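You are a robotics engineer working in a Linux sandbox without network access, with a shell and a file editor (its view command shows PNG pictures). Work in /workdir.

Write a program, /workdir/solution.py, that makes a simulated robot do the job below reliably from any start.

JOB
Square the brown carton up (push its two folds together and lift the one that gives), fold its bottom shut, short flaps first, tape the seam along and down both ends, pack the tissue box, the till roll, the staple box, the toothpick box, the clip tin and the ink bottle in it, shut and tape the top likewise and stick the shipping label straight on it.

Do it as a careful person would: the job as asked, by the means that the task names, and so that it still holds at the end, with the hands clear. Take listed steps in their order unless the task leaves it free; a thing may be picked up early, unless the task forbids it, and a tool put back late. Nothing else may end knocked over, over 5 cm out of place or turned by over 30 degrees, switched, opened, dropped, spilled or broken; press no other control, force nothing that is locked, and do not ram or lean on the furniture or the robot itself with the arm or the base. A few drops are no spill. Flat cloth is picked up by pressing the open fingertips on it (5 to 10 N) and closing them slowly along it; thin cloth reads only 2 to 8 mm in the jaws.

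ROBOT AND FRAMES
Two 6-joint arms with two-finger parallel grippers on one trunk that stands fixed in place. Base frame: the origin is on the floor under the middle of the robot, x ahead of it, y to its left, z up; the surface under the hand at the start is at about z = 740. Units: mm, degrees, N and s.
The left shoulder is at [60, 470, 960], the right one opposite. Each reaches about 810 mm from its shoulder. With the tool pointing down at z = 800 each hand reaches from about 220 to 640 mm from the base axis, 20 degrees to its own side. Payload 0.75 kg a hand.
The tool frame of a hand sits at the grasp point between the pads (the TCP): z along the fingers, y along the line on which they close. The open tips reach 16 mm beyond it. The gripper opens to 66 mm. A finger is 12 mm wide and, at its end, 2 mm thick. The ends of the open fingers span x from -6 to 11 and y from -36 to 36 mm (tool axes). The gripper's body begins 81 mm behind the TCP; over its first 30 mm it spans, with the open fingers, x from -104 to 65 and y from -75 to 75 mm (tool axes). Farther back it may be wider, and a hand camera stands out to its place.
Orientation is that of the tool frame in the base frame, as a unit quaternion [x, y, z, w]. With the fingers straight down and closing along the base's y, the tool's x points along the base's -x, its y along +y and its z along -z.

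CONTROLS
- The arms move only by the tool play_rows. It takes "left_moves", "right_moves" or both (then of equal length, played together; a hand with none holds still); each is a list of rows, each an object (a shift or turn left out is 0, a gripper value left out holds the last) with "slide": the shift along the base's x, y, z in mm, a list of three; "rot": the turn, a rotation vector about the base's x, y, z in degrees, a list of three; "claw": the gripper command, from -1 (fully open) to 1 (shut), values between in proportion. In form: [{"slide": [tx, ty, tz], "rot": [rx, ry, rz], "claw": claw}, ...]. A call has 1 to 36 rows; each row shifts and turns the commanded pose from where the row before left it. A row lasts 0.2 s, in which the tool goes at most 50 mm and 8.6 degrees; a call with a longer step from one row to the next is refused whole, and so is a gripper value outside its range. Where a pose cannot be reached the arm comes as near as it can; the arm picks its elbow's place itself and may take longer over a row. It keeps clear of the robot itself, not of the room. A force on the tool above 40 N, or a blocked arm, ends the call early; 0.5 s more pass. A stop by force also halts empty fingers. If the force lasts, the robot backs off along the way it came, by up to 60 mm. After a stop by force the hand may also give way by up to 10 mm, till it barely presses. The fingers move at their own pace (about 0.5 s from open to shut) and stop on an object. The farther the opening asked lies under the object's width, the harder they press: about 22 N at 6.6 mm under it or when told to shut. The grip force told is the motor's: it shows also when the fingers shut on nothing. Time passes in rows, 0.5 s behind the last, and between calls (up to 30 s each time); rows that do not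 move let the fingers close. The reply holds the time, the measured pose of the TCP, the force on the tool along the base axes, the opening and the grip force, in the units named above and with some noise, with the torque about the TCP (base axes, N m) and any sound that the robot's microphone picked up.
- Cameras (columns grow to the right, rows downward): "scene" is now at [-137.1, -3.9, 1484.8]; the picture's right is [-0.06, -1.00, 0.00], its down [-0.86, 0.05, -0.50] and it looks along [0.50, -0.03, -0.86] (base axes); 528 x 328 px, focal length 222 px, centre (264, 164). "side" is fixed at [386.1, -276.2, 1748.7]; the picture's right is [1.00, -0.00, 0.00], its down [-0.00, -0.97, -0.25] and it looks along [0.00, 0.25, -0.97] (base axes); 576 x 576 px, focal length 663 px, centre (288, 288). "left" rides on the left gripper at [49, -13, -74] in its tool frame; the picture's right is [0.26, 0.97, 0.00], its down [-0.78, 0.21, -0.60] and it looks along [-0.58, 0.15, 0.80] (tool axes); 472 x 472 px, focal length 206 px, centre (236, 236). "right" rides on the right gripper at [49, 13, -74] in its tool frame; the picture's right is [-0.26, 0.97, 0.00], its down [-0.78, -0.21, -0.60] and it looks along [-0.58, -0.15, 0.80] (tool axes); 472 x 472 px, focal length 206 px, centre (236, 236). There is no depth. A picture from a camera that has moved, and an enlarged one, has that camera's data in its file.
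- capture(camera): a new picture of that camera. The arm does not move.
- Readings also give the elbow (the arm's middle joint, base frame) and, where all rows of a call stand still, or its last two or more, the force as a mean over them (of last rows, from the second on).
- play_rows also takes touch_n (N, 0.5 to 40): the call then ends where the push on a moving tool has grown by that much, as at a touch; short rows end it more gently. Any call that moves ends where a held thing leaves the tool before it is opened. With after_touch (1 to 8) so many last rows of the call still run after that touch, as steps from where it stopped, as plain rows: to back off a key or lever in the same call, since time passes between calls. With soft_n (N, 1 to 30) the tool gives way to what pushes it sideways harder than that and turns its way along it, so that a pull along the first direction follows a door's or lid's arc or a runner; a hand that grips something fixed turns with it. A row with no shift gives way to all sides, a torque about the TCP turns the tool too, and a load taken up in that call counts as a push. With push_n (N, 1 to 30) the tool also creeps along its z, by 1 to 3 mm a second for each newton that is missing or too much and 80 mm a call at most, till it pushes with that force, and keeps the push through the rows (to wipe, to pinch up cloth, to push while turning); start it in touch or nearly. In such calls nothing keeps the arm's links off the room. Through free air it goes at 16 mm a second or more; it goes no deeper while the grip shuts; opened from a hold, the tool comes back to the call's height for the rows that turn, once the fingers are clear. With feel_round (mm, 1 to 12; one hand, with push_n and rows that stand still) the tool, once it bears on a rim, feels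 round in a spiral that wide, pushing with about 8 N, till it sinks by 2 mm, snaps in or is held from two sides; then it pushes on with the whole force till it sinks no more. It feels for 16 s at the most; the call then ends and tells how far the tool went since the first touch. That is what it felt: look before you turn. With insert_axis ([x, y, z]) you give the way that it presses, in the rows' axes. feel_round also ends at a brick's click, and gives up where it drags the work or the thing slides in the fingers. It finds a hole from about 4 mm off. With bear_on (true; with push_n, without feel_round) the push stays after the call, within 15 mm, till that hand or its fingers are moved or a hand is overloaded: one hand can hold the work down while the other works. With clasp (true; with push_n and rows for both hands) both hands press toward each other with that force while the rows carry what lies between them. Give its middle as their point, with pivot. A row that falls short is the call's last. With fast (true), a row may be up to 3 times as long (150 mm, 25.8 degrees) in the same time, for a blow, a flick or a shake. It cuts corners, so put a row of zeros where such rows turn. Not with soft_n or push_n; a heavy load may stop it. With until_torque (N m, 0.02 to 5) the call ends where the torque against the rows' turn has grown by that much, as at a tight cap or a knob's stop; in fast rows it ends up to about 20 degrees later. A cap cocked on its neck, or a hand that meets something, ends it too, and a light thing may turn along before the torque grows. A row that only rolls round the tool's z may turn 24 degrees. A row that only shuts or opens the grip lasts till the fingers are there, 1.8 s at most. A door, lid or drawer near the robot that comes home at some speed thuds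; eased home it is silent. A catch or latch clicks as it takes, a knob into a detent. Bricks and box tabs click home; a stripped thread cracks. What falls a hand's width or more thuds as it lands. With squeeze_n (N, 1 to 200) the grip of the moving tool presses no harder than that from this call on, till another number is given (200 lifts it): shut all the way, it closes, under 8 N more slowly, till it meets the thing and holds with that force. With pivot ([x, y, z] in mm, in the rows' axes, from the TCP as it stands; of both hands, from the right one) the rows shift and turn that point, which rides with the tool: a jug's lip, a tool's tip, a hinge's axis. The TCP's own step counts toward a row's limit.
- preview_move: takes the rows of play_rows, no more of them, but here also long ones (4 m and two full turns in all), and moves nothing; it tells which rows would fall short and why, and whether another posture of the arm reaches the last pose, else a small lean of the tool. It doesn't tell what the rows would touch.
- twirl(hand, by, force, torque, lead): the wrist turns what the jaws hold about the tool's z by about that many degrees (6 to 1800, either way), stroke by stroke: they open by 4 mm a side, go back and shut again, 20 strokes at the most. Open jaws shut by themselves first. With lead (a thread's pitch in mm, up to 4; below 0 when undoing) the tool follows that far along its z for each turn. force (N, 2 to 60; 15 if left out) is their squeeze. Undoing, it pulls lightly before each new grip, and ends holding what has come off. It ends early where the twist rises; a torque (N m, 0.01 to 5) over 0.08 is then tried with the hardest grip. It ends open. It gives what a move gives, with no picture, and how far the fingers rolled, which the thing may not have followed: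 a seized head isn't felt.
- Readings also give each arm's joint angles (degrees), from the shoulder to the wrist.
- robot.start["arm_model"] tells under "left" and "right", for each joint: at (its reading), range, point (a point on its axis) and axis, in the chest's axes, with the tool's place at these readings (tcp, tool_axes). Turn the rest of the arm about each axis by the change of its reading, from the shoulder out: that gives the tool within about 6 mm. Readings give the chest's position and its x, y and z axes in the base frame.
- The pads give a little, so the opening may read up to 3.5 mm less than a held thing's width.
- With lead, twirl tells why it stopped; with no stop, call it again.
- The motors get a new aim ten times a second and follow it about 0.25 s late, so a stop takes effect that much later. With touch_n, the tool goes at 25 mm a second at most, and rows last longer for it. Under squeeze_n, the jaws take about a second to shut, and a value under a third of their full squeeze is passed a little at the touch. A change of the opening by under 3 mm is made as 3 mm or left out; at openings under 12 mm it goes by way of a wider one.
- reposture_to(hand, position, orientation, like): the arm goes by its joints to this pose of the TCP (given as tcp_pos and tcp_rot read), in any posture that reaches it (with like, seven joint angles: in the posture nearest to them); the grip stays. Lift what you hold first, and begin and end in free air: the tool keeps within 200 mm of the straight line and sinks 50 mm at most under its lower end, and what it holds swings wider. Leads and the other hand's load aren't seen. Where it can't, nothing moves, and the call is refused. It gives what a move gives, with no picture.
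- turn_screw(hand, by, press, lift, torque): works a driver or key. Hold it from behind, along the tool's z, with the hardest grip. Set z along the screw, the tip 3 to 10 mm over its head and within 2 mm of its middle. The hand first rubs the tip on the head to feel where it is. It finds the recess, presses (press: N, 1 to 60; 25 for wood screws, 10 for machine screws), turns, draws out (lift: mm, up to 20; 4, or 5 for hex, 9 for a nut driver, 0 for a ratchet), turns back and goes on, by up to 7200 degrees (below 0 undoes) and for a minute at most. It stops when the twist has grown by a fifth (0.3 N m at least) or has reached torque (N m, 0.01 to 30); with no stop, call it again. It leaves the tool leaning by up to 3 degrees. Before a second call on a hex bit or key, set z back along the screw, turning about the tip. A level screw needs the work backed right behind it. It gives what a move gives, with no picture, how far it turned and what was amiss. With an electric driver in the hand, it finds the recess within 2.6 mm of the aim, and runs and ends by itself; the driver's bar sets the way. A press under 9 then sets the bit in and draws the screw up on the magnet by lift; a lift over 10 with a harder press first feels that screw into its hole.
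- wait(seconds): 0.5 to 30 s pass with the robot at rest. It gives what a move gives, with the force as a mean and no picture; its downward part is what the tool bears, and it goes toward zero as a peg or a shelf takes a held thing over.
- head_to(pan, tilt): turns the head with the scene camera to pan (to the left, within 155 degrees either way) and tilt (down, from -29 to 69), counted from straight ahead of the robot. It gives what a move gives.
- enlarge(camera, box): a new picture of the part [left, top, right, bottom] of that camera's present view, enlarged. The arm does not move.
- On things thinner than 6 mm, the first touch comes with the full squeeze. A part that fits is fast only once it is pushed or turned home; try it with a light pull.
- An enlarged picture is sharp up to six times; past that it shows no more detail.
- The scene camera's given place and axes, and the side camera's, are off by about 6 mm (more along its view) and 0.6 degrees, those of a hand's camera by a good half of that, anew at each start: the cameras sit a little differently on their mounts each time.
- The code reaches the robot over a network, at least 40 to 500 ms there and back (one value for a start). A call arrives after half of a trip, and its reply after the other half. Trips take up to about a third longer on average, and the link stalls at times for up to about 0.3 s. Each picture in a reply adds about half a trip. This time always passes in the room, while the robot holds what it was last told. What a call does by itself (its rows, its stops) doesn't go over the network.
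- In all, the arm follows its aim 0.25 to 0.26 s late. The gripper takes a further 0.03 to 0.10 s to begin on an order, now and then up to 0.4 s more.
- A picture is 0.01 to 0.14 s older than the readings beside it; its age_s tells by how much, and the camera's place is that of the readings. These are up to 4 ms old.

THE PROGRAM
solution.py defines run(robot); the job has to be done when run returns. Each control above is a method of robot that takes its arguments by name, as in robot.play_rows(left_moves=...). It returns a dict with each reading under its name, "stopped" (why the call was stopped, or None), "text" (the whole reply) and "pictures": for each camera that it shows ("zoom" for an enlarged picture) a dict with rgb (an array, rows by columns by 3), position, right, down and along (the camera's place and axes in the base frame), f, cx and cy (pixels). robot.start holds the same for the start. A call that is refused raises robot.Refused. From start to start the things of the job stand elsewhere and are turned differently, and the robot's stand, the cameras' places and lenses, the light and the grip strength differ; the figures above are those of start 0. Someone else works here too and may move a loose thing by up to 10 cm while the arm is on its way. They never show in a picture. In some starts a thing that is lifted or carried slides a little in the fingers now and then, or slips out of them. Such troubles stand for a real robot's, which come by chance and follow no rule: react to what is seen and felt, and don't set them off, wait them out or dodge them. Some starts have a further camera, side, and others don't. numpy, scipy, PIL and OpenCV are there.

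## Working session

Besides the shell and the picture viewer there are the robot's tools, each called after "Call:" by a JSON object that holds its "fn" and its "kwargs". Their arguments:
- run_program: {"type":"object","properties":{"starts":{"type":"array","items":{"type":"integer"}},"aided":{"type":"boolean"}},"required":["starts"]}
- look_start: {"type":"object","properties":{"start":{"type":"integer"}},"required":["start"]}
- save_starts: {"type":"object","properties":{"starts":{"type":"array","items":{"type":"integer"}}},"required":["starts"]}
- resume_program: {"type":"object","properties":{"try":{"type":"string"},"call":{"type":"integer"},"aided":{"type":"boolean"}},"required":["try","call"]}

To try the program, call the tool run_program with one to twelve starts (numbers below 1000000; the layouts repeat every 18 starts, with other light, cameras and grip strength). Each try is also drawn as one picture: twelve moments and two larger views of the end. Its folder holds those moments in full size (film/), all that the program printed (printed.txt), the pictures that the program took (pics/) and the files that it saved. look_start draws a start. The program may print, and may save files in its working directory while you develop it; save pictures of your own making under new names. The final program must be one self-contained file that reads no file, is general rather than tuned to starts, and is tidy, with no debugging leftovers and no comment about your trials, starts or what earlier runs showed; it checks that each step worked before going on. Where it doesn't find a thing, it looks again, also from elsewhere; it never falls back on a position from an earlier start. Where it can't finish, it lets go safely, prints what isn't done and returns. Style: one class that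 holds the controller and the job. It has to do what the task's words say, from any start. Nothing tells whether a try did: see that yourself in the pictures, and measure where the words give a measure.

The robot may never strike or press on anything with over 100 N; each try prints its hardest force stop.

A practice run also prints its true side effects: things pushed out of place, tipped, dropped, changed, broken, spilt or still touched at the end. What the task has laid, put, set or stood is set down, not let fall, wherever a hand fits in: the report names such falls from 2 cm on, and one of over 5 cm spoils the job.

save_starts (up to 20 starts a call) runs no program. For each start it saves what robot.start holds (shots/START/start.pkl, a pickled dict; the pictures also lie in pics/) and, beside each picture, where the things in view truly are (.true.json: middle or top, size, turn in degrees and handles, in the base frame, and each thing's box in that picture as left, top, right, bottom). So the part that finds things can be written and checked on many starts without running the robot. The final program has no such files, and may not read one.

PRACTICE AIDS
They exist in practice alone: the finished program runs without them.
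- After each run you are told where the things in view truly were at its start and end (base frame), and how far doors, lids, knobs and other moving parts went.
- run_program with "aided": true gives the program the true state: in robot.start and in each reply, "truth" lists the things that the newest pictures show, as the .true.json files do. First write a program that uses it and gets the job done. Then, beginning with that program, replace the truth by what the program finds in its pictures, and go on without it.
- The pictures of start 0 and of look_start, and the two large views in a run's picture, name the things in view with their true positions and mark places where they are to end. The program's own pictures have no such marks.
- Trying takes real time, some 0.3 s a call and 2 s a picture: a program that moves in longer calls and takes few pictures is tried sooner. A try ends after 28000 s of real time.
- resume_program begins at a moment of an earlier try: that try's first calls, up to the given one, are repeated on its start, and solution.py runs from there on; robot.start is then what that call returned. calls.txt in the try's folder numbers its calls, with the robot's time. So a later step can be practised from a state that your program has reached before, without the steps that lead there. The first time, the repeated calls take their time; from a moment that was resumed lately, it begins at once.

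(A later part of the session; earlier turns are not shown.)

```bash
cd /workdir && cat src/1_math.py src/2_sight.py
```

```text
import math
from collections import namedtuple
from itertools import cycle, product

import cv2
import numpy as np
from scipy.ndimage import gaussian_filter1d
from scipy.optimize import least_squares
from scipy.spatial.distance import cdist
from scipy.spatial.transform import Rotation

HANDS = ("left", "right")
TABLE = 740.0
TIP = 16.0


def vec(*v):
    return np.array(v, float)


X, Y, Z = np.eye(3)
TOE, HEEL = vec(-6, 0, TIP), vec(6, 0, TIP)


def norm(v):
    return float(np.linalg.norm(v))


def unit(v):
    return np.asarray(v, float) / np.linalg.norm(v)


def cos(a):
    return math.cos(math.radians(a))


def sin(a):
    return math.sin(math.radians(a))


def heading(v):
    return math.degrees(math.atan2(v[1], v[0]))


def wrap(a, period=360.0):
    return (a + period / 2) % period - period / 2


def turn(v):
    """Rotation matrix of a rotation vector in degrees."""
    return cv2.Rodrigues(np.radians(np.asarray(v, float)))[0]


def turn_of(R):
    return np.degrees(Rotation.from_matrix(R).as_rotvec())


def Rx(a):
    c, s = cos(a), sin(a)
    return np.array([[1, 0, 0], [0, c, -s], [0, s, c]])


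def Ry(a):
    c, s = cos(a), sin(a)
    return np.array([[c, 0, s], [0, 1, 0], [-s, 0, c]])


def Rz(a):
    c, s = cos(a), sin(a)
    return np.array([[c, -s, 0], [s, c, 0], [0, 0, 1]])


def axes(z, y):
    """The frame with this z axis whose y axis is nearest to y."""
    z = unit(z)
    y = unit(y - z * (y @ z))
    return np.column_stack([np.cross(y, z), y, z])


def leaning(toward, tilt, y):
    """Tool axes that point down and, by the tilt, along a level direction."""
    return axes(toward * sin(tilt) - Z * cos(tilt), y)


def tip_at(p, R, point=(0, 0, TIP)):
    """The tool pose that has a point of the tool at p."""
    return p - R @ point, R


def moved(pose, by):
    return pose[0] + by, pose[1]


def backed(pose, by):
    return moved(pose, -by * pose[1][:, 2])


# Arm kinematics. A posture is the six moving joints in degrees.

UPPER = math.hypot(60, 300)
UPPER_BEND = math.degrees(math.atan2(60, 300))
FORE = 300.0
PALM = 199.7
JOINT_RANGE = np.array([[-175, 175], [-104, 70], [2, 178], [-175, 175], [-105, 126], [-175, 175]], float)
PARK = vec(-15, -17, 108, 0, 89, 0)
JOINT_FRICTION = vec(0.22, 0.55, 0.42, 0.3, 0.14, 0.28)
JOINT_STIFFNESS = vec(70, 215, 190, 25, 70, 10) * 1000 * math.pi / 180


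def side(hand):
    return 1 if hand == "right" else -1


def shoulder(hand):
    return vec(60, -470 * side(hand), 960)


def chain(hand, q, foot=np.eye(3)):
    """Elbow, wrist, TCP and tool axes of a posture; foot is the tilt of the arm's mount."""
    g = side(hand)
    waist = foot @ Rz(g * q[0])
    elbow = shoulder(hand) + waist @ Ry(q[1]) @ vec(60, 0, 300)
    fore = waist @ Ry(q[1] + q[2] - 90)
    wrist = elbow + fore[:, 0] * FORE
    R = fore @ Rx(g * q[3]) @ Ry(q[4]) @ Rx(g * q[5]) @ Ry(90)
    return elbow, wrist, wrist + R[:, 2] * PALM, R


def inverse(hand, p, R, near=None, foot=np.eye(3)):
    """The posture for a tool pose (the one nearest to near), or None out of reach."""
    g = side(hand)
    d, R = (p - R[:, 2] * PALM - shoulder(hand)) @ foot, foot.T @ R
    span = norm(d)
    if not 20 < span < UPPER + FORE - 0.5:
        return None
    lift = math.degrees(math.acos((UPPER ** 2 + span ** 2 - FORE ** 2) / (2 * UPPER * span)))
    bend = 180 - math.degrees(math.acos((UPPER ** 2 + FORE ** 2 - span ** 2) / (2 * UPPER * FORE)))
    q1 = math.degrees(math.atan2(math.hypot(d[0], d[1]), d[2])) - lift - UPPER_BEND
    q2 = bend + UPPER_BEND
    M = (Rz(heading(d)) @ Ry(q1 + q2 - 90)).T @ R @ Ry(-90)
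    q = vec(g * heading(d), q1, q2, g * heading((-M[2, 0], M[1, 0])),
            math.degrees(math.acos(max(-1, min(1, M[0, 0])))), g * heading((M[0, 2], M[0, 1])))
    if near is None:
        return q
    both = [q, q * (1, 1, 1, 1, -1, 1) + (0, 0, 0, 180, 0, 180)]
    return min((near + wrap(c - near) for c in both), key=lambda c: np.abs(c - near).sum())


def margin(q):
    """Degrees that are left to the nearest joint limit."""
    return -99.0 if q is None else float(min((q - JOINT_RANGE[:, 0]).min(), (JOINT_RANGE[:, 1] - q).min()))


def sag(hand, q):
    """How far the soft joints give under the arm's own weight."""
    elbow, wrist, tcp, _ = chain(hand, q)
    out = Rz(side(hand) * q[0])[:, 0]
    e, w, t = ((p - shoulder(hand)) @ out for p in (elbow, wrist, tcp))
    return vec(0, (e + 1.2 * w + 0.8 * t) * 0.95e-3, (1.2 * (w - e) + 0.8 * (t - e)) * 0.92e-3, 0, 0, 0)


def wind_up(hand, q, force, point):
    """How far the joints' commands must lead for a point of the tool to exert a force."""
    g = side(hand)
    elbow, wrist, tcp, R = chain(hand, q)
    across = Rz(g * q[0])[:, 1]
    fore = unit(wrist - elbow)
    pivots = np.array([shoulder(hand), shoulder(hand), elbow, wrist, wrist, wrist])
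    spins = np.array([g * Z, across, across, g * fore, turn(g * q[3] * fore) @ across, g * R[:, 2]])
    return np.cross(spins, tcp + R @ point - pivots) @ force / JOINT_STIFFNESS


def slack(q):
    """Degrees that are left to a joint limit, a stretched or folded elbow or a straight wrist."""
    return -99.0 if q is None else min(margin(q), q[2] - 24, 168 - q[2], q[4] - 8)


def hand_balls(hand, opening):
    """Balls that fill the gripper, in the tool's axes; the first FINGER_BALLS fill the fingers' ends."""
    finger = ((3.5, 2, 12, 3), (6.5, 5, 0, 4.5), (9.5, 9, -14, 6.5), (12.5, 13.5, -30, 9), (16, 18, -50, 12),
              (14, 18, -68, 12))
    return np.array([(i * x, j * (opening / 2 + y), z, r) for x, y, z, r in finger for i in (-1, 1) for j in (-1, 1)]
                    + [(x, y, -87, 13) for x in (-7, 7) for y in range(-63, 64, 21)]
                    + [(-12, 0, -116, 24), (-52, 0, -116, 18), (-90, 0, -120, 29), (50, 13 * side(hand), -80, 14),
                       (35, 13 * side(hand), -95, 10), (0, 0, -150, 31), (0, 0, -180, 33), (0, 0, -205, 33)])


FINGER_BALLS = 16


def arm_balls(hand, q, foot, tool):
    """The balls of a tool, and of the arm that holds it, in the base frame."""
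    elbow, wrist, tcp, R = chain(hand, q, foot)
    part = np.linspace(0.15, 1, 7)[:, None]
    middles = np.vstack([tcp + tool[:, :3] @ R.T, wrist + (elbow - wrist) * part,
                         shoulder(hand) + (elbow - shoulder(hand)) * part[1::2]])
    return np.column_stack([middles, np.r_[tool[:, 3], [34] * 7, [45] * 3]])


Trouble = RuntimeError


# Shapes. A block is (axes, middle, half sizes); balls are rows of x, y, z, radius.

LONG, SHORT, FLAP, BOARD = 105.0, 80.0, 80.0, 3.5
HINGE = (50.5, 47.0, 50.5, 47.0)
FRONT, RIGHT, BACK, LEFT = range(4)


Box = namedtuple("Box", "middle R corner upper lower", defaults=(90.0, (0, 0, 0, 0), (0, 0, 0, 0)))


def panels(box):
    """The carton's blocks: wall, upper flap and lower flap of each side. Flaps count inward."""
    a, b = X * LONG, Rz(box.corner)[:, 0] * SHORT
    blocks = []
    for k, (at, along) in enumerate(((-b, a), (a, b), (b, -a), (-a, -b))):
        S, half = box.R @ Rz(heading(along)), norm(along)
        at = box.middle + box.R @ at - S[:, 1] * BOARD / 2
        blocks.append((S, at, vec(half, BOARD / 2, HINGE[k])))
        for end, fold in ((1, box.upper[k]), (-1, box.lower[k])):
            F = S @ Rx(-end * fold)
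            blocks.append((F, at + end * (S[:, 2] * HINGE[k] + F[:, 2] * FLAP / 2), vec(half - 3, BOARD / 2, FLAP / 2)))
    return blocks


def lying(x, y, yaw, corner=2.0):
    """The carton lying on its front wall, whose middle is at x, y."""
    R = Rz(yaw) @ Rx(90)
    return Box(vec(x, y, TABLE + BOARD) + R @ Rz(corner)[:, 0] * SHORT, R, corner)


def upright(x, y, yaw, corner=90.0):
    return Box(vec(x, y, TABLE + HINGE[FRONT] + FLAP), Rz(yaw), corner)


def flat_carton(*place):
    return panels(lying(*place))


def on_flap(box, k, along, out, fold=None):
    """A point in an upper flap at some fold, and the flap's axes: along the hinge, inward, outward."""
    F, middle, _ = panels(box if fold is None else box._replace(upper=(fold,) * 4))[3 * k + 1]
    return middle + F @ (along, 0, out - FLAP / 2), F


def pinching(box, k, along, out, slant, flip, fold=None):
    """The tool pose that has an upper flap between the fingertips; the tool slants along the hinge."""
    p, F = on_flap(box, k, along, out, fold)
    return tip_at(p, F @ leaning(X, slant, flip * Y))


def standing(x, y, yaw, size, foot=TABLE):
    return Rz(yaw), vec(x, y, foot + size[2] / 2), vec(*size) / 2


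def round_thing(x, y, radius, height, foot):
    return [standing(x, y, yaw, (1.92 * radius, 0.8 * radius, height), foot) for yaw in (0, 45, 90, 135)]


# The tape gun's axes: x toward its nose, y against the way it tapes, z away from the side on which it lies.
GRIP, ROLLER, REEL, NOSE = vec(-90, -17, 0), vec(141.5, -50, 0), vec(43, 7.5, 0), vec(153.5, -50, -29)
GUN_MIDDLE, GUN_WEIGHT = vec(20, -8, 0), 4.0
GUN_BALLS = np.array([(*(REEL + Rz(a)[:, 0] * 30), 29) for a in range(0, 360, 45)] + [(x, -17, 0, 14) for x in (-140, -40)]
                     + [(x, y, z, 12) for x, y in (ROLLER[:2], (118, -28), (105, -45)) for z in (-17, 0, 17)])

# The gun's way past the hand that holds the seam: the roller's place along and over the carton's top, the gun's
# lean, and how far it keeps behind the seam. Taping: the roller's place, the gun's lean, and its push ahead and down.
PASSING = ((140, 60, 12, 45), (30, 50, 12, 45), (-50, 42, 12, 45), (-138, 30, 12, 25), (-142, -10, 8, 10), (-138, -62, 3, 0))
UP_THE_END = ((-120.5, -62, 3, 2.5, 0), (-120.5, -60, 3, 2.5, 0), (-120.5, -32, 3, 2.5, 0), (-120.5, -5, 4, 2.5, 0))
OVER_THE_EDGE = ((-118, 6, 5, 2, 0), (-110, 14, 6, 1.2, 0), (-98, 15, 7, 0.3, 0))
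ONTO_THE_SEAM = ((-96, 12, 7, 0, 3), (-93, 12, 7, 0, 7), (-91, 12, 7, 0, 11))
ALONG_THE_SEAM = ((-60, 12, 8, 0, 11), (-20, 12, 8, 0, 11), (25, 12, 12, 0, 9), (70, 12, 20, 0, 7))
DOWN_THE_END = ((92, 12, 38, 0, 5), (104, 12, 46, 0, 3), (113, 9, 52, -1, 2), (119, 2, 55, -2, 1), (120.5, -10, 57, -2.5, 0),
                (120.5, -40, 57, -2.5, 0), (120.5, -72, 57, -2.5, 0))


def gun_blocks(p, R):
    parts = [standing(-93, -17, 0, (130, 22, 40), -20), *round_thing(*REEL[:2], 55, 54, -29),
             *round_thing(*ROLLER[:2], 12, 54, -29), standing(112, -32, 0, (36, 30, 54), -29)]
    return [(R @ S, p + R @ middle, half) for S, middle, half in parts]


def holding_gun(p, R, angle, back=0.0, high=0.0, give=0.0):
    """The tool pose that holds the gun at p, R by its handle, with the fingers at an angle to it."""
    return tip_at(p + R @ (GRIP + (-back, 0, 7 + high)), R @ Rz(give) @ axes(vec(cos(angle), 0, -sin(angle)), Y), (0, 0, 3))


def border(a, b):
    """Points along the border of a rectangle with these half sides."""
    return np.array([(x, y) for x in np.linspace(-a, a, 2 + int(a / 8)) for y in np.linspace(-b, b, 2 + int(b / 8))
                     if abs(x) == a or abs(y) == b])


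def carried(balls, p, R):
    return np.column_stack([p + balls[:, :3] @ R.T, balls[:, 3]])


# Squaring up: the corner's angle, how far the front wall is lifted, the hands' tilts, and their push.
SQUARING = ((2, 0, 26, 33, 0), (7, 0, 26, 33, 15), (16, 0, 26, 32, 13), (28, 0, 26, 30, 7), (42, 0, 26, 28, 4),
            (55, 0, 26, 26, 3), (60, 5, 27, 25, 2), (70, 12, 30, 25, 2), (80, 20, 35, 25, 2), (90, 26, 42, 25, 2),
            (100, 30, 48, 25, 2), (110, 34, 52, 26, 2), (120, 42, 54, 30, 2), (130, 53, 56, 40, 2),
            (135, 57, 58, 45, 2))
EASING = ((130, 53, 56, 40, 1), (120, 42, 54, 30, 1), (110, 32, 52, 25, 0.7), (100, 20, 48, 25, 0.7),
          (92, 8, 44, 25, 0.5), (85, 3, 42, 25, 0))
# Standing it up: how far it is rolled, and the part of its way that it has gone.
STANDING = ((0, 0), (15, 0.1), (30, 0.25), (45, 0.45), (60, 0.7), (75, 0.9), (90, 1))


def at_folds(place, corner, lift, left_tilt, right_tilt, off=0.0):
    """The tool poses that have the fingertips at the two folds of the lying carton."""
    u, v, _ = Rz(place[2]).T
    foot = vec(*place[:2], TABLE + BOARD) + u * LONG - v * 20
    left = foot - u * (2 * LONG * cos(lift) + off) + Z * 2 * LONG * sin(lift)
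    right = foot + u * (2 * SHORT * cos(corner - lift) + off) + Z * 2 * SHORT * sin(corner - lift)
    return {"left": tip_at(left, leaning(u, left_tilt, v), TOE), "right": tip_at(right, leaning(-u, right_tilt, -v), TOE)}


def gaps(balls, blocks):
    """The distance from each ball to the nearest block."""
    R, middle, half = map(np.array, zip(*blocks))
    local = (balls[:, :3] @ np.concatenate(R, 1)).reshape(len(balls), -1, 3) - np.einsum("bi,bij->bj", middle, R)
    out = np.abs(local) - half
    return (np.linalg.norm(np.maximum(out, 0), axis=2) + np.minimum(out.max(2), 0)).min(1) - balls[:, 3]


def apart(a, b):
    return (cdist(a[:, :3], b[:, :3]) - a[:, 3:] - b[:, 3]).min()


def first_hit(blocks, origin, directions):
    """The multiple of each direction at which its ray meets a block."""
    nearest = np.full(len(directions), np.inf)
    for R, middle, half in blocks:
        o, d = (origin - middle) @ R, directions @ R + 1e-12
        a, b = (-half - o) / d, (half - o) / d
        enter, leave = np.minimum(a, b).max(1), np.maximum(a, b).min(1)
        nearest = np.where((enter < leave) & (enter > 0), np.minimum(nearest, enter), nearest)
    return nearest


def edge_marks(blocks, step):
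    """Points on the blocks' edges: the block's number, the point and the edge's direction in its axes."""
    which, points, directions = [], [], []
    for k, (_, _, half) in enumerate(blocks):
        for axis in np.flatnonzero(half > 5):
            run = np.linspace(3 - half[axis], half[axis] - 3, max(2, int(2 * half[axis] / step)))
            for signs in ((1, 1), (1, -1), (-1, 1), (-1, -1)):
                points.append(np.insert(signs, axis, 0) * half + np.outer(run, np.eye(3)[axis]))
                directions += [np.eye(3)[axis]] * len(run)
                which += [k] * len(run)
    return np.array(which), np.vstack(points), np.array(directions)


def placed(blocks, which, points):
    R, middle, _ = map(np.array, zip(*blocks))
    return middle[which] + np.einsum("nij,nj->ni", R[which], points)


# Pictures. A view is a picture with its camera's place p and axes R (right, down, along).

View = namedtuple("View", "rgb p R f centre")


def view_of(picture):
    R = Rotation.from_matrix(np.column_stack([picture[k] for k in ("right", "down", "along")])).as_matrix()
    rgb = cv2.GaussianBlur(np.asarray(picture["rgb"], np.float32), (0, 0), 0.6)
    return View(rgb, vec(*picture["position"]), R, picture["f"], vec(picture["cx"], picture["cy"]) - 0.5)


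def nudged(view, by):
    return view._replace(p=view.p + by[:3], R=turn(by[3:]) @ view.R)


def project(view, points):
    d = (points - view.p) @ view.R
    return view.centre + view.f * d[..., :2] / np.maximum(d[..., 2:], 1)


def rays(view, pixels):
    return np.concatenate([(pixels - view.centre) / view.f, np.ones_like(pixels[..., :1])], -1) @ view.R.T


def on_level(view, pixels, z):
    d = rays(view, pixels)
    return view.p + d * (z - view.p[2]) / d[..., 2:]


def shown(view, pixels, border=3):
    return ((pixels > border) & (pixels < 2 * view.centre - border)).all(-1)


def sample(image, pixels):
    """The image's values at an array of pixels; 0 outside."""
    grid = np.clip(pixels, -9, 9999).astype(np.float32).reshape(-1, pixels.shape[-2], 2)
    return cv2.remap(image, grid, None, cv2.INTER_LINEAR).reshape(pixels.shape[:-1] + image.shape[2:])


def level_grid(middle, reach, z, step):
    """The points of a level square, with x along the rows and y along the columns."""
    run = np.arange(-reach, reach + step / 2, step)
    return np.stack(np.broadcast_arrays(middle[0] + run[:, None], middle[1] + run, z), -1)


def warmth(rgb):
    """About 0.18 on card and wood, about 0 on grey."""
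    return (rgb[..., 0] - rgb[..., 2]) / (rgb.sum(-1) + 25)


def outline(view, blocks, step=8.0):
    """Points on the blocks' outline in a view, with the outward normals in the picture."""
    which, points, directions = edge_marks(blocks, step)
    at = project(view, placed(blocks, which, points))
    along = project(view, placed(blocks, which, points + directions)) - at
    normal = along[:, ::-1] * (-1, 1) / np.linalg.norm(along, axis=1, keepdims=True)
    a, b, far_a, far_b = (np.isfinite(first_hit(blocks, view.p, rays(view, at + k * normal)))
                          for k in (0.15, -0.15, 8, -8))
    keep = (a != b) & (far_a != far_b) & shown(view, at)
    return which[keep], points[keep], np.where(a[:, None], -normal, normal)[keep]


def card_edges(view, at, normal, reach):
    """Where card gives way to grey along each normal, and whether it does."""
    run = np.arange(-reach - 3, reach + 3.1, 0.5)
    strip = sample(view.rgb, at[:, None] + run[:, None] * normal[:, None])
    warm = warmth(strip)
    fall = -gaussian_filter1d(warm, 1.5, axis=1, order=1)
    i, j = np.arange(len(at)), fall[:, 6:-6].argmax(1) + 6
    found = (warm[i, j - 6] - warm[i, j + 6] > 0.08) & (strip[i, j + 6].mean(1) > 0.3 * strip[i, j - 6].mean(1))
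    a, b, c = fall[i, j - 1], fall[i, j], fall[i, j + 1]
    return at + normal * (run[j] + 0.5 * np.clip((a - c) / (2 * (a - 2 * b + c) - 1e-9), -1, 1))[:, None], found


def register(view, place):
    """The view moved till it sees the flat carton at a place, and that pose's covariance; or None."""
    blocks = flat_carton(*place)
    which, points, normal = outline(view._replace(centre=view.centre * 2), blocks, 16)
    if len(which) < 30:
        return None
    at = project(view, placed(blocks, which, points))
    probes = rays(view, np.array([at - 7 * normal, at + 7 * normal]))
    turns = np.stack(np.meshgrid(*[np.arange(-12, 13, 2.0)] * 3), -1).reshape(-1, 3)
    turned = np.einsum("snj,tji->tsni", probes, Rotation.from_rotvec(np.radians(turns)).as_matrix())
    card = np.clip((warmth(view.rgb) - 0.09) / 0.05, -1, 1) * (view.rgb.mean(2) > 40)
    votes = sample(card, project(view, view.p + turned)).mean(2)
    by = np.r_[0, 0, 0, turns[np.argmax(votes[:, 0] - votes[:, 1])]]
    for reach in (10, 7, 5, 3, 3):
        which, points, normal = outline(nudged(view, by), blocks)
        if len(which) < 50:
            return None
        points = placed(blocks, which, points)
        edge, found = card_edges(view, project(nudged(view, by), points), normal, reach)

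        def misses(x):
            return np.r_[((project(nudged(view, x), points) - edge) * normal).sum(1)[found], x[:3] / 25, x[3:] / 8]

        fit = least_squares(misses, by, loss="cauchy", f_scale=max(0.5, reach / 8))
        by = fit.x
    miss = np.abs(fit.fun[:-6])
    if (miss < 0.7).sum() < 60 or np.median(miss) > 0.3:
        return None
    return nudged(view, by), np.linalg.inv(fit.jac.T @ fit.jac)


def best_match(image, patterns):
    """The pattern that best matches an image somewhere: score, key, and the place of its middle."""
    found = []
    for key, pattern in patterns.items():
        _, score, _, (col, row) = cv2.minMaxLoc(cv2.matchTemplate(image, pattern.astype(np.float32), cv2.TM_CCORR))
        found.append((score, key, (row + len(pattern) // 2, col + len(pattern) // 2)))
    return max(found)


def find_flat_carton(view):
    """The rough place of the flat carton in a view of the table, or None."""
    grid, around = level_grid((480, -150), 560, TABLE + 8, 4), level_grid((0, 0), 256, 0, 4)
    card = np.clip((warmth(sample(view.rgb, project(view, grid))) - 0.09) / 0.05, -1, 1)
    patterns = {}
    for yaw in range(-150, -29, 3):
        out = (np.abs(around @ Rz(yaw))[..., :2] - (185, 130)).max(2)
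        inner, outer = out < 0, (out > 0) & (out < 20)
        patterns[yaw] = inner / inner.sum() - outer / outer.sum()
    score, yaw, cell = best_match(card, patterns)
    return np.r_[(grid[cell] - Rz(yaw)[:, 0] * SHORT)[:2], yaw] if score > 1.1 else None
```

```bash
cd /workdir && cat src/3_motion.py src/4_look.py
```

```text
class Packer:
    """The controller and the job."""

    def __init__(self, robot):
        self.robot = robot
        self.last = robot.start
        self.zero = {h: np.zeros(6) for h in HANDS}
        self.foot = {h: np.eye(3) for h in HANDS}
        self.held = {h: np.zeros((0, 4)) for h in HANDS}
        self.things = {"table": [standing(700, 0, 0, (1100, 3000, 100), TABLE - 100)],
                       "trunk": [standing(-110, 0, 0, (600, 1240, 93)), standing(-150, 0, 0, (160, 200, 900))]}
        self.point = {h: vec(0, 0, TIP) for h in HANDS}
        self.load = {h: (np.zeros(3), np.zeros(3)) for h in HANDS}
        self.aim, self.goal, self.posture, self.lag, self.trim, self.push = {}, {}, {}, {}, {}, {}
        self.mount = {"scene": np.zeros(6)}
        for h in HANDS:
            self.resync(h)
            (p, R), camera = self.pose(h), view_of(robot.start["pictures"][h])
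            self.mount[h] = np.r_[(camera.p - p) @ R, turn_of(R.T @ camera.R)]

    # ---- motion ----

    def call(self, name, **args):
        reply = getattr(self.robot, name)(**args)
        if "left_tcp_pos" in reply:
            self.last = reply
        return reply

    def forward(self, h, q):
        return chain(h, q, self.foot[h])[2:]

    def inverse(self, h, p, R, near=None):
        return inverse(h, p, R, near, self.foot[h])

    def joints(self, h):
        """The true posture: the readings put right by the calibration."""
        coarse = np.delete(vec(*self.last[h + "_joint angles"]), 2)
        R = Rotation.from_quat(self.last[h + "_tcp_rot"]).as_matrix()
        fine = inverse(h, vec(*self.last[h + "_tcp_pos"]), R, coarse)
        return (coarse if fine is None or np.abs(fine - coarse).max() > 2 else fine) + self.zero[h]

    def pose(self, h):
        return self.forward(h, self.joints(h))

    def tip(self, h):
        p, R = self.pose(h)
        return p + R @ self.point[h]

    def force(self, h):
        return np.array(self.last[h + "_wrist_force"], float)

    def opening(self, h):
        return float(self.last[h + "_opening"])

    def resync(self, h):
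        """Take the arm's command to be where it stands."""
        q = self.joints(h)
        self.posture[h], self.goal[h] = q, self.forward(h, q)
        self.lag[h], self.trim[h], self.push[h] = np.zeros(6), np.zeros(6), np.zeros(3)
        self.aim[h] = chain(h, q - self.zero[h] - sag(h, q))[2:]

    def row_to(self, h, q):
        """The step of the command that brings the arm to a true posture."""
        self.lag[h] = np.clip(self.lag[h] + 1.5 * (q - self.posture[h]), -JOINT_FRICTION, JOINT_FRICTION)
        self.posture[h] = q
        lead = self.lag[h] + self.trim[h] + wind_up(h, q, self.push[h], self.point[h]) + wind_up(h, q, *self.load[h])
        p, R = chain(h, q - self.zero[h] - sag(h, q) + lead)[2:]
        slide, rot = p - self.aim[h][0], turn_of(R @ self.aim[h][1].T)
        k = min(1.0, 49.5 / max(norm(slide), 1e-9), 8.5 / max(norm(rot), 1e-9))
        self.aim[h] = (self.aim[h][0] + k * slide, turn(k * rot) @ self.aim[h][1])
        return {"slide": (k * slide).tolist(), "rot": (k * rot).tolist()}

    def play(self, postures, jaws=None, hold=0, **options):
        """Runs through lists of postures, one a row; tells why it was stopped, if it was."""
        count = len(next(iter(postures.values())))
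        postures = {h: list(qs) + [qs[-1]] * hold for h, qs in postures.items()}
        for first in range(0, count + hold, 36):
            rows = {h: [self.row_to(h, q) for q in qs[first:first + 36]] for h, qs in postures.items()}
            for h, opening in (jaws or {}).items():
                rows[h][0]["claw"] = 1 - 2 * min(opening, 66) / 66
            reply = self.call("play_rows", **{h + "_moves": r for h, r in rows.items()}, **options)
            if reply["stopped"]:
                for h in postures:
                    self.resync(h)
                return reply["stopped"]
        for h in postures:
            self.goal[h] = self.forward(h, self.posture[h])
        return None

    def trace(self, paths, step=25.0, swing=6.0):
        """Postures along straight lines through lists of tool poses."""
        at = {h: self.goal[h] for h in paths}
        out = {h: [self.posture[h]] for h in paths}
        for poses in zip(*paths.values()):
            legs = {h: (p - at[h][0], turn_of(R @ at[h][1].T)) for h, (p, R) in zip(paths, poses)}
            n = math.ceil(max(1e-3, *(max(norm(d) / step, norm(r) / swing) for d, r in legs.values())))
            for h, (d, r) in legs.items():
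                for k in range(1, n + 1):
                    q = self.inverse(h, at[h][0] + d * k / n, turn(r * k / n) @ at[h][1], out[h][-1])
                    if margin(q) < -1:
                        raise Trouble(f"the {h} arm does not reach {np.round(at[h][0] + d * k / n)}")
                    out[h].append(q)
            at = dict(zip(paths, poses))
        return {h: qs[1:] for h, qs in out.items()}

    def follow(self, paths, step=25.0, swing=6.0, **options):
        return self.play(self.trace(paths, step, swing), **options)

    def move(self, h, p=None, R=None, opening=None, **options):
        pose = (self.goal[h][0] if p is None else p, self.goal[h][1] if R is None else R)
        return self.follow({h: [pose]}, jaws=None if opening is None else {h: opening}, **options)

    def shift(self, h, d, **options):
        return self.move(h, self.goal[h][0] + d, **options)

    def stay(self, *hands, hold=1):
        return self.play({h: [self.posture[h]] for h in hands}, hold=hold)

    def ease(self, *hands):
        """From their next move on, these hands (or both) push no more."""
        for h in hands or HANDS:
            self.push[h] = np.zeros(3)

    def grip(self, h, opening, **options):
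        """Sets the jaws to an opening in mm."""
        self.play({h: [self.posture[h]]}, jaws={h: opening}, hold=2, **options)
        return self.opening(h)

    def settle(self, *hands, within=1.5, tries=3):
        """In free air, corrects the command till the tool stands at its goal."""
        for _ in range(tries):
            off = [h for h in hands if norm(self.pose(h)[0] - self.goal[h][0]) > within]
            if not off:
                break
            for h in off:
                miss = self.posture[h] - self.joints(h)
                lag = np.where(np.abs(miss) > 0.12, 0.8 * np.sign(miss) * JOINT_FRICTION, self.lag[h])
                self.trim[h] = np.clip(self.trim[h] + 0.8 * miss, -6, 6)
                self.lag[h] = lag
            self.play({h: [self.posture[h]] for h in off})

    def touch_down(self, *hands, most=16):
        """Lowers hands in small steps till they bear on something."""
        for _ in range(most // 2):
            was = {h: self.tip(h)[2] for h in hands}
            self.follow({h: [moved(self.goal[h], -2 * Z)] for h in hands})
            for h in was:
                if was[h] - self.tip(h)[2] < 0.5 and self.pose(h)[0][2] - self.goal[h][0][2] > 2:
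                    self.goal[h] = moved(self.goal[h], Z * (self.pose(h)[0] - self.goal[h][0]))
                    self.posture[h] = self.inverse(h, *self.goal[h], self.posture[h])
                    hands = [other for other in hands if other != h]
            if not hands:
                return True
        return False

    def swing_to(self, targets, **options):
        """Takes arms through free air to postures, by their joints."""
        n = 1
        for h, q in targets.items():
            way = [self.forward(h, self.posture[h] + (q - self.posture[h]) * k / 8) for k in range(9)]
            for (p0, R0), (p1, R1) in zip(way, way[1:]):
                n = max(n, math.ceil(8 * max(norm(p1 - p0) / 40, norm(turn_of(R1 @ R0.T)) / 7.5)))
        return self.play({h: [self.posture[h] + (q - self.posture[h]) * k / n for k in range(1, n + 1)]
                          for h, q in targets.items()}, **options)

    # ---- planning ----

    def balls(self, h, q=None, opening=None):
        tool = np.vstack([hand_balls(h, self.opening(h) if opening is None else opening), self.held[h]])
        return arm_balls(h, self.posture[h] if q is None else q, self.foot[h], tool)

    def room(self, h, postures, opening=None, touching=(), others=None):
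        """The least clearance of an arm in each posture. Fingers and what they hold may be touching some things."""
        tool = np.vstack([hand_balls(h, self.opening(h) if opening is None else opening), self.held[h]])
        balls = np.array([arm_balls(h, q, self.foot[h], tool) for q in postures])
        flat = balls.reshape(-1, 4)
        gap = gaps(flat, [b for name, bs in self.things.items() if name not in touching for b in bs])
        arms = [self.balls(HANDS[h == "left"], q) for q in others or [None]]
        gap = np.minimum(gap.reshape(len(postures), -1).min(1), [apart(a, b) - 12 for a, b in zip(balls, cycle(arms))])
        touched = [b for name in touching for b in self.things.get(name, [])]
        if touched:
            body = np.delete(balls, np.r_[:FINGER_BALLS, len(tool) - len(self.held[h]):len(tool)], 1)
            gap = np.minimum(gap, gaps(body.reshape(-1, 4), touched).reshape(len(postures), -1).min(1))
        return gap

    def choose(self, h, what, ways, near=None, want=20.0, least=0.0, **where):
        """Of ways, each (cost, poses, key), the key of the cheapest that is well in reach and clear."""
        rated = []
        for cost, poses, key in ways:
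            qs = [near]
            for pose in poses:
                qs.append(self.inverse(h, *pose, qs[-1]))
                if slack(qs[-1]) < 2:
                    break
            else:
                tight = max(0, 20 - min(map(slack, qs[1:])))
                rated.append((cost + tight ** 2 / 12 + np.abs(qs[1] - self.posture[h]).max() / 60, qs[1:], key))
        best = (np.inf, None)
        for cost, qs, key in sorted(rated, key=lambda way: way[0]):
            if cost > best[0]:
                break
            room = self.room(h, qs, **where).min()
            cost += 60 * (max(0, want - room) / (want - least)) ** 2
            if room > least and cost < best[0]:
                best = (cost, key)
        if best[1] is None:
            raise Trouble(f"the {h} hand finds no way to {what}")
        return best[1]

    def route(self, h, q):
        """Postures by which an arm gets to q clear of everything."""
        def lifted(q):
            p, R = self.forward(h, q)
            home = unit((shoulder(h) - p) * (1, 1, 0))
            shifts = [-R[:, 2] * 60] + [Z * a + home * b for a, b in ((60, 20), (130, 60), (70, 130), (220, 140))]
            return [[]] + [[c] for c in (self.inverse(h, p + d, R, q) for d in shifts) if slack(c) > 0]

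        start = self.posture[h]
        ends = self.room(h, [start, q])
        routes = [[start] + a + via + b + [q] for via in ([], [PARK]) for a in lifted(start) for b in lifted(q)]
        best = (np.inf, None)
        for way in sorted(routes, key=lambda w: sum(norm((a - b)[:5] * (3, 3, 2, 1, 1)) for a, b in zip(w, w[1:]))):
            qs = np.vstack([np.linspace(a, b, 2 + int(np.abs((a - b) * (9, 9, 8, 3, 3, 2)).max() / 20))
                            for a, b in zip(way, way[1:])])
            gone = np.r_[0, np.cumsum(np.linalg.norm(np.diff([self.forward(h, c)[0] for c in qs], axis=0), axis=1))]
            need = np.minimum(25, np.minimum(ends[0] + gone / 6, ends[1] + (gone[-1] - gone) / 6) - 3)
            lack = (need - self.room(h, qs)).max()
            if lack <= 0:
                return way[1:]
            best = min(best, (lack, way), key=lambda c: c[0])
        if best[0] > 15:
            raise Trouble(f"the {h} arm finds no clear way")
        return best[1][1:]

    def go(self, h, pose, opening=None):
        """Takes an arm through free air to a tool pose or a posture."""
        q = self.inverse(h, *pose) if len(pose) == 2 else pose
        if margin(q) < 0:
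            raise Trouble(f"the {h} arm does not reach {np.round(pose[0])}")
        for via in self.route(h, q):
            if self.swing_to({h: via}, jaws=None if opening is None or via is not q else {h: opening}):
                raise Trouble(f"the {h} arm was stopped on its way")

    def park(self, *hands):
        for h in hands:
            if np.abs(self.posture[h] - PARK).max() > 1:
                self.go(h, PARK)

    # ---- looking ----

    def mounted(self, camera, view, q=None):
        """A view with its camera's place put right by the calibration."""
        if camera == "scene":
            return nudged(view, self.mount[camera])
        p, R = self.forward(camera, self.joints(camera) if q is None else q)
        return view._replace(p=p + R @ self.mount[camera][:3], R=R @ turn(self.mount[camera][3:]))

    def see(self, camera):
        return self.mounted(camera, view_of(self.call("capture", camera=camera)["pictures"][camera]))

    def zoom(self, middle, reach):
        """An enlarged view from the head that shows so many mm above and below a point."""
        wide = nudged(self.wide, self.mount["scene"])
        size = 2 * wide.centre + 1
        half = size * min(0.5, wide.f * reach / ((middle - wide.p) @ wide.R[:, 2]) / size[1])
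        at = np.clip(project(wide, middle), half, size - half)
        reply = self.call("enlarge", camera="scene", box=[int(round(c)) for c in (*(at - half), *(at + half))])
        return self.mounted("scene", view_of(reply["pictures"]["zoom"]))

    def eye_pose(self, h, eye, target, roll):
        """The tool pose in which the hand's camera sees a target from a place, clear of the fingers."""
        R = axes(target - eye, Rz(roll)[:, 0]) @ Rx(-12) @ turn(self.mount[h][3:]).T
        return eye - R @ self.mount[h][:3], R

    def spot_carton(self):
        """Finds the flat carton from the head: its place and an enlarged view of it."""
        for pan, tilt in ((-10, 50), (-25, 45), (5, 45)):
            self.call("head_to", pan=pan, tilt=tilt)
            self.wide = view_of(self.call("capture", camera="scene")["pictures"]["scene"])
            place = find_flat_carton(self.mounted("scene", self.wide))
            if place is not None:
                return place, self.zoom(vec(*place[:2], TABLE) + Rz(place[2])[:, 0] * SHORT, 190)
        raise Trouble("the flat carton is not to be seen")

    def calibrate(self):
        """Finds the errors of the joints' readings and the cameras' mounts from views of the flat carton."""
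        place, view = self.spot_carton()
        middle = vec(*place[:2], TABLE) + Rz(place[2])[:, 0] * SHORT
        self.things["sheet"] = [standing(middle[0] + 330, middle[1], 0, (200, 600, 400))]
        self.things["unseen"] = [standing(600, 0, 0, (900, 2000, 110))]
        sightings = [("scene", None, view, register(view, place))]
        dice = np.random.default_rng(1)
        for h in HANDS:
            postures = []
            for _ in range(3000):
                eye = middle + dice.uniform((-200, -50, 230), (30, 300, 380)) * (1, -side(h), 1)
                q = self.inverse(h, *self.eye_pose(h, eye, middle, dice.uniform(-180, 180)))
                if slack(q) > 12 and abs(q[3]) < 85 and abs(q[5]) < 130 and q[2] < 140 and self.room(h, [q])[0] > 30:
                    postures.append(q)
            if len(postures) < 10:
                raise Trouble(f"the {h} hand cannot look at the carton")
            spread, picked = np.array(postures) * (2, 1.5, 1, 1, 1.5, 0.5), [0]
            while len(picked) < 10:
                picked.append(cdist(spread, spread[picked]).min(1).argmax())
            for q in sorted((postures[k] for k in picked), key=lambda q: q[5]):
                self.go(h, q)
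                view = self.see(h)
                sightings.append((h, self.joints(h) - self.zero[h], view, register(view, place)))
            self.park(h)
        del self.things["unseen"]
        self.adjust(place, [s for s in sightings if s[3]])

    def adjust(self, place, sightings):
        """Fits the calibration and the carton's place to the poses from which the cameras saw it."""
        if any(sum(s[0] == c for s in sightings) < n for c, n in (("scene", 1), ("left", 5), ("right", 5))):
            raise Trouble("the cameras do not show the flat carton well enough")
        given, pivot = dict(self.mount), vec(*place[:2], TABLE)
        play = {c: np.diag(vec(0.7, 0.7, 0.7, 0.2, 0.2, 0.2) ** 2) * (c != "scene") for c in given}
        weights = [np.linalg.cholesky(np.linalg.inv(spread + play[c])).T for c, _, _, (_, spread) in sightings]
        usual = np.r_[[50] * 3, [5] * 3, [0.5] * 3, ([1.2, 1, 1, 2.5, 2, 2.5] + [3] * 3 + [0.3] * 5) * 2]

        def misses(x):
            self.mount["scene"] = x[3:9]
            for h, own in zip(HANDS, x[9:].reshape(2, -1)):
                self.zero[h], self.mount[h] = own[:6], given[h] + own[6:12]
                self.foot[h] = turn([own[12] + 0.45 * side(h), own[13] + 0.2, 0])
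            out = [x / usual]
            for weight, (camera, q, view, (seen, _)) in zip(weights, sightings):
                view = self.mounted(camera, view, None if q is None else q + self.zero[camera])
                p, R = pivot + vec(*x[:2], 0) + Rz(x[2]) @ (seen.p - pivot), Rz(x[2]) @ seen.R
                out.append(weight @ np.r_[view.p - p, turn_of(view.R @ R.T)])
            return np.concatenate(out)

        x = least_squares(misses, np.zeros(37), loss="soft_l1", f_scale=2).x
        misses(x)
        self.flat = place + x[:3]
        for h in HANDS:
            aim = self.aim[h]
            self.resync(h)
            self.aim[h] = aim
```

```bash
cd /workdir && cat src/5_square.py src/6_fold.py
```

```text
    # ---- squaring the carton up ----

    def others(self, *but):
        return [b for name, bs in self.things.items() if name not in ("table", "carton") + but for b in bs]

    def floor_room(self, points, place, *but):
        """The least level distance from some points, given in the axes of a place, to what stands on the table."""
        balls = carried(np.column_stack([points, np.zeros((len(points), 2))]), vec(*place[:2], TABLE), Rz(place[2]))
        return gaps(balls, [(R, middle, half + 500 * Z) for R, middle, half in self.others(*but)]).min()

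    def lying_place(self, step, least, most, ahead=0):
        """The place, within some shifts of the lying carton, at which the hands fit best for a step of squaring up."""
        reach = LONG + 2 * SHORT * cos(step[0])
        rim = border((LONG + reach) / 2, 130) + ((reach - LONG) / 2, 0)
        hands = np.vstack([carried(hand_balls(h, 24), *pose) for h, pose in at_folds(np.zeros(3), *step[:4], 4).items()])

        def cost(place):
            nearest = min(place[0] + Rz(place[2])[0, :2] @ p for p in ((-LONG, -40), (LONG, -60), (reach, -40)))
            tight = min(slack(self.inverse(h, *pose)) for h, pose in at_folds(place, *step[:4]).items())
            if nearest < self.edge or tight < 4:
                return np.inf
            rub = min(self.floor_room(rim, self.flat + (place - self.flat) * k) + 3 - (6 + step[0] / 6) * k ** 4
                      for k in np.linspace(0.2, 1, 5))
            room = gaps(carried(hands, vec(*place[:2], 0), Rz(place[2])), self.others()).min()
            return (max(0, 18 + step[0] / 6 - room) ** 2 + 3 * min(0, rub) ** 2 + max(0, 12 - tight) ** 2
                    + norm((place - self.flat) * (1, 1, 4)) / 10 + (max(0, ahead - place[0]) / 2) ** 2)

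        dice = np.random.default_rng(2)
        best = (cost(self.flat) - 25, self.flat)
        for k in range(2500):
            shift = dice.uniform(least, most) if k < 1800 else best[1] - self.flat + dice.normal(0, (10, 4, 1.5))
            place = self.flat + np.clip(shift, least, most)
            best = min(best, (cost(place), place), key=lambda c: c[0])
        if not np.isfinite(best[0]):
            raise Trouble("there is no place at which both hands reach the carton's folds")
        return best[1]

    def sliding(self, h, place, spots):
        """Tool poses that keep a fingertip on a spot of the flat carton while it slides to a place."""
        ways = []
        for spot, tilt, aside in product(spots, (10, 25, 38, 50), range(-60, 61, 15)):
            on = [vec(*p[:2], TABLE + 8) + Rz(p[2]) @ vec(*spot, 0) for p in np.linspace(self.flat, place, 5)]
            C = Rz(heading(on[0] - shoulder(h)) + aside)
            poses = [tip_at(p, leaning(C[:, 0], tilt, C[:, 1]), HEEL) for p in on]
            ways.append((tilt / 10 + abs(aside) / 20 - spot[1] / 40, poses, poses))
        return self.choose(h, "the flat carton", ways, least=6, opening=8, touching=("table", "carton"))

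    def slide_flat(self, place):
        """Presses the fingertips on the flat carton and draws it to a place; it takes both hands to turn it."""
        try:
            paths = {"left": self.sliding("left", place, [(-65, 0), (-80, -105), (-40, -105)])}
        except Trouble:
            paths = {}
            place = self.flat + 0.7 * (place - self.flat + (Rz(place[2]) - Rz(self.flat[2]))[:, 0] * SHORT) * (1, 1, 0)
        paths["right"] = self.sliding("right", place, [(90, 0), (90, -40)])
        for h in paths:
            self.go(h, moved(paths[h][0], 40 * Z), 8)
        self.follow({h: paths[h][:1] for h in paths}, step=10)
        for h in paths:
            self.push[h] = unit(paths[h][-1][0] - paths[h][0][0] - Z) * 2 - Z * 7
        self.stay(*paths)
        self.follow(paths, step=10, hold=1)
        self.ease()
        self.follow({h: [moved(paths[h][-1], 60 * Z)] for h in paths})
        self.flat = place

    def squeeze(self, place, corner, lift, left_tilt, right_tilt, force):
        """Pushes the folds together till the carton's corner has that angle."""
        u = Rz(place[2])[:, 0]
        self.push = {"left": u * min(force, 12) - Z * (3 + force / 2) * (lift == 0), "right": -u * force}
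        poses = at_folds(place, corner, lift, left_tilt, right_tilt)
        self.follow({h: [poses[h]] for h in HANDS}, step=4 if corner < 20 else 7)

    def span(self):
        return norm(self.tip("right") - self.tip("left"))

    def prise_open(self, higher):
        """Pushes the flat carton's folds together and lifts the right one; tells whether the carton gave."""
        u = Rz(self.flat[2])[:, 0]
        beside = at_folds(self.flat, *SQUARING[0][:4], off=6)
        self.point = {h: TOE for h in HANDS}
        for h in HANDS:
            self.go(h, moved(beside[h], 70 * Z), 24)
        self.follow({h: [moved(beside[h], 16 * Z)] for h in HANDS}, step=15)
        self.settle(*HANDS)
        self.follow({"left": [moved(beside["left"], 4 * Z)], "right": [beside["right"]]}, step=5)
        self.touch_down(*HANDS)
        self.shift("right", Z * higher)
        self.settle("right", within=0.8)
        self.shift("right", -u * 16, step=4)
        self.push = {"left": u * 4 - Z * 6, "right": -u * 4}
        self.stay(*HANDS)
        flat, start = self.span(), dict(self.goal)
        self.flat[:2] += (u * ((self.tip("left") - vec(*self.flat[:2], 0)) @ u + LONG + 1))[:2]
        if abs(flat - 370) < 12:
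            self.push = {"left": u * 10 - Z * 8, "right": -u * 10}
            self.stay(*HANDS)
            for step in SQUARING[1:5]:
                self.squeeze(self.flat, *step)
            if 12 < flat - self.span() < 36:
                return True
            self.follow({h: [start[h]] for h in HANDS}, step=8)
        self.ease()
        self.follow({h: [moved(beside[h], 4 * Z), moved(beside[h], 90 * Z)] for h in HANDS}, step=15)
        return False

    def overbend(self):
        """Squeezes the opened carton past square and lets it spring back."""
        u, end = Rz(self.flat[2])[:, 0], self.lying_place(EASING[-1], (-30, -80, 0), (80, 0, 0), ahead=400)
        for step in SQUARING[5:]:
            self.flat = self.flat - u * 6 * (step[0] > 100)
            self.squeeze(self.flat, *step)
        for step, place in zip(EASING, np.linspace(self.flat, end, len(EASING))):
            self.squeeze(place, *step)
        self.follow({"left": [moved(self.goal["left"], 10 * Z - 14 * u)], "right": [moved(self.goal["right"], 60 * u)]}, step=7)
        self.shift("left", 110 * Z - 30 * u)
        self.things["carton"] = panels(lying(*end, 78))
        self.park(*HANDS)
        self.box = lying(*end, 78)

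    def stand_up(self):
        """Takes the open carton by a long flap and stands it at the work place."""
        box, spot, ways = self.box, self.work_place(), []
        start, lies = vec(*box.middle[:2], heading(box.R[:, 0])), box.R[2, 2] < 0.7
        spot[2] = start[2] + wrap(spot[2] - start[2], 180)
        boxes = []
        for roll, part in STANDING:
            x, y, yaw = start + (spot - start) * part
            boxes.append(box._replace(middle=vec(x, y, box.middle[2]), R=Rz(yaw)))
            if lies:
                boxes[-1] = Box(vec(x, y, TABLE + 82 * cos(roll) + 131 * sin(roll)), Rz(yaw) @ Rx(90 - roll),
                                box.corner, (roll / 5 - 18,) * 4)
        for along, slant, flip in product((-40, 0, 40), range(-48, 49, 8), (1, -1)):
            poses = [pinching(step, BACK, along, 48, slant, flip) for step in boxes]
            poses = [backed(poses[0], 50)] + poses + [backed(poses[-1], 60)]
            ways.append((abs(along) / 8 + abs(slant) / 16, poses, poses))
        poses = self.choose("right", "a flap of the carton", ways, opening=60, touching=("carton",))
        self.go("right", poses[0], 60)
        self.settle("right", within=3)
        self.move("right", *poses[1], step=12)
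        if self.grip("right", 0) > 0.8:
            self.follow({"right": poses[2:-1]}, step=15, hold=1)
            self.box = boxes[-1]
        self.grip("right", 36)
        self.move("right", *backed(self.goal["right"], 60), step=15)
        self.things["carton"] = panels(self.box)

    def work_place(self):
        """Where the carton is best folded and taped: in reach of both hands and clear of the rest."""
        rated = []
        for x, y in product(range(320, 520, 5), range(-330, -80, 5)):
            room = self.floor_room(border(108, 83), (x, y, -95))
            rated.append((math.hypot(x - 385, y + 168) + 3 * max(0, 35 - room) + 3 * max(0, self.edge + 115 - x), x, y))
        return vec(*min(rated)[1:], -95)

    def square_up(self):
        for higher in (0.5, 2, 0, 3, 1, 2, 0, 4):
            for _ in range(3):
                self.find_flat()
                place = self.lying_place(SQUARING[0], (-220, -80, -15), (40, 80, 35))
                if norm((place - self.flat) * (1, 1, 3)) < 9:
                    break
                self.slide_flat(place)
            else:
                self.find_flat()
            if self.prise_open(higher):
                self.overbend()
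                self.find_box()
                return self.stand_up()
        raise Trouble("the flat carton does not give")

    # ---- folding the flaps ----

    def on_top(self, along, across, up=0.0):
        """A point counted from the middle of the carton's shut top."""
        return self.box.middle + self.box.R @ vec(along, across, HINGE[FRONT] + BOARD + up)

    def behind_flap(self, k, along, out, fold):
        p, F = on_flap(self.box, k, along, out, fold)
        return p - 3 * F[:, 1]

    def expect(self, *upper):
        self.box = self.box._replace(upper=upper)
        self.things["carton"] = panels(self.box)

    def bend(self, h, k, boxes):
        """Pinches a flap and leads it, and the carton with it, through a list of states."""
        ways = []
        for along, slant, flip in product((-20, 0, 20), range(-40, 41, 8), (1, -1)):
            poses = [pinching(box, k, along, 52, slant, flip) for box in [self.box] + boxes]
            ways.append((abs(along) / 10 + abs(slant) / 8, [backed(poses[0], 45)] + poses, poses))
        poses = self.choose(h, "a flap", ways, opening=8, touching=("carton",), least=-6)
        self.go(h, backed(poses[0], 45), 36)
        self.settle(h, within=3)
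        self.move(h, *poses[0], step=15)
        if self.grip(h, 0) > 0.8:
            self.follow({h: poses[1:]}, step=10)
            self.box = boxes[-1]
        self.grip(h, 24)
        self.move(h, *backed(self.goal[h], 45), step=15)
        self.find_box()

    def crease(self, k):
        """Bends a short flap in between the long ones, which holds the carton square."""
        square = upright(*self.work_place())
        self.bend("right", k, [square._replace(upper=tuple(np.where(np.arange(4) == k, fold, self.box.upper)))
                               for fold in (15, 35, 56, 28)])

    def fold_short_flaps(self):
        """Each hand folds a short flap; the right hand's open jaws then hold both down."""
        (u, v, _), now = self.box.R.T, self.box.upper
        self.point = {h: vec(0, 0, TIP) for h in HANDS}
        self.box = self.box._replace(corner=90.0)
        self.expect(now[FRONT], 106, now[BACK], 106)
        right = [tip_at(self.behind_flap(RIGHT, 0, 58 + fold / 8, fold), axes(-Z, -u), (0, -34, TIP))
                 for fold in (now[RIGHT] - 14, *np.maximum(now[RIGHT], (30, 55, 64, 72, 78, 92, 104)))]
        ways = []
        for tilt, off, flip in product((35, 40, 45, 50), (0, 10, 20), (1, -1)):
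            poses = [tip_at(self.behind_flap(LEFT, 0, 60 - fold / 5.5, fold), Rz(off) @ leaning(u, tilt, flip * v))
                     for fold in (now[LEFT] - 14, *np.maximum(now[LEFT], (30, 58, 80, 95, 106, 106, 106)))]
            ways.append((tilt / 3 + off / 3, poses, poses))
        left = self.choose("left", "the left short flap", ways, opening=16, touching=("carton",), least=-3,
                           others=[self.inverse("right", *pose) for pose in right])
        self.expect(*now)
        self.go("right", moved(right[0], 50 * Z), 66)
        self.go("left", backed(left[0], 30), 16)
        self.follow({"left": left[:1], "right": right[:1]}, step=15)
        self.settle(*HANDS, within=2.5)
        self.follow({"left": left[1:], "right": right[1:]}, step=8)
        self.expect(now[FRONT], 104, now[BACK], 104)
        self.shift("left", 60 * Z - 70 * u, step=15)

    def fold_long_flaps(self):
        """The left hand bends the near flap over the short ones; the right hand folds the far one and presses both down."""
        (u, v, _), now = self.box.R.T, self.box.upper
        self.expect(90, 90, now[BACK], 90)
        ways = []
        for slant, along, flip in product((54, 58, 62, 66, 70), (-55, -65), (1, -1)):
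            poses = [pinching(self.box, FRONT, along, 55, slant, flip, fold) for fold in (now[FRONT], 15, 30, 45, 58)]
            ways.append((abs(slant - 58) / 3, poses, poses))
        left = self.choose("left", "the near long flap", ways, opening=4, touching=("carton",), least=-3)
        self.expect(*now)
        self.go("left", moved(left[0], 45 * Z - 20 * u), 30)
        self.settle("left", within=2.5)
        self.move("left", *left[0], step=12)
        self.grip("left", 0)
        self.push["left"] = -7 * Z
        self.follow({"left": left[1:]}, step=8)
        self.expect(58, 88, now[BACK], 88)
        self.shift("right", 125 * Z + 15 * u)
        R = leaning(-u, 20, v)
        right = [tip_at(self.behind_flap(BACK, -60, 68, fold), R, (0, 34, TIP)) for fold in (now[BACK] - 14, 10, 30, 50, 66)]
        self.follow({"right": [moved(right[0], 40 * Z), right[0]]})
        self.push["left"] = 2 * v - 7 * Z
        self.follow({"left": left[-1:] * 4, "right": right[1:]}, step=8)
        self.ease()
        self.grip("left", 16)
        self.move("left", *backed(left[-1], 80), step=15)
        self.push["right"] = -12 * Z
        self.move("right", *tip_at(self.on_top(70, 0, 2), R), step=8)
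        self.expect(90, 90, 90, 90)
```

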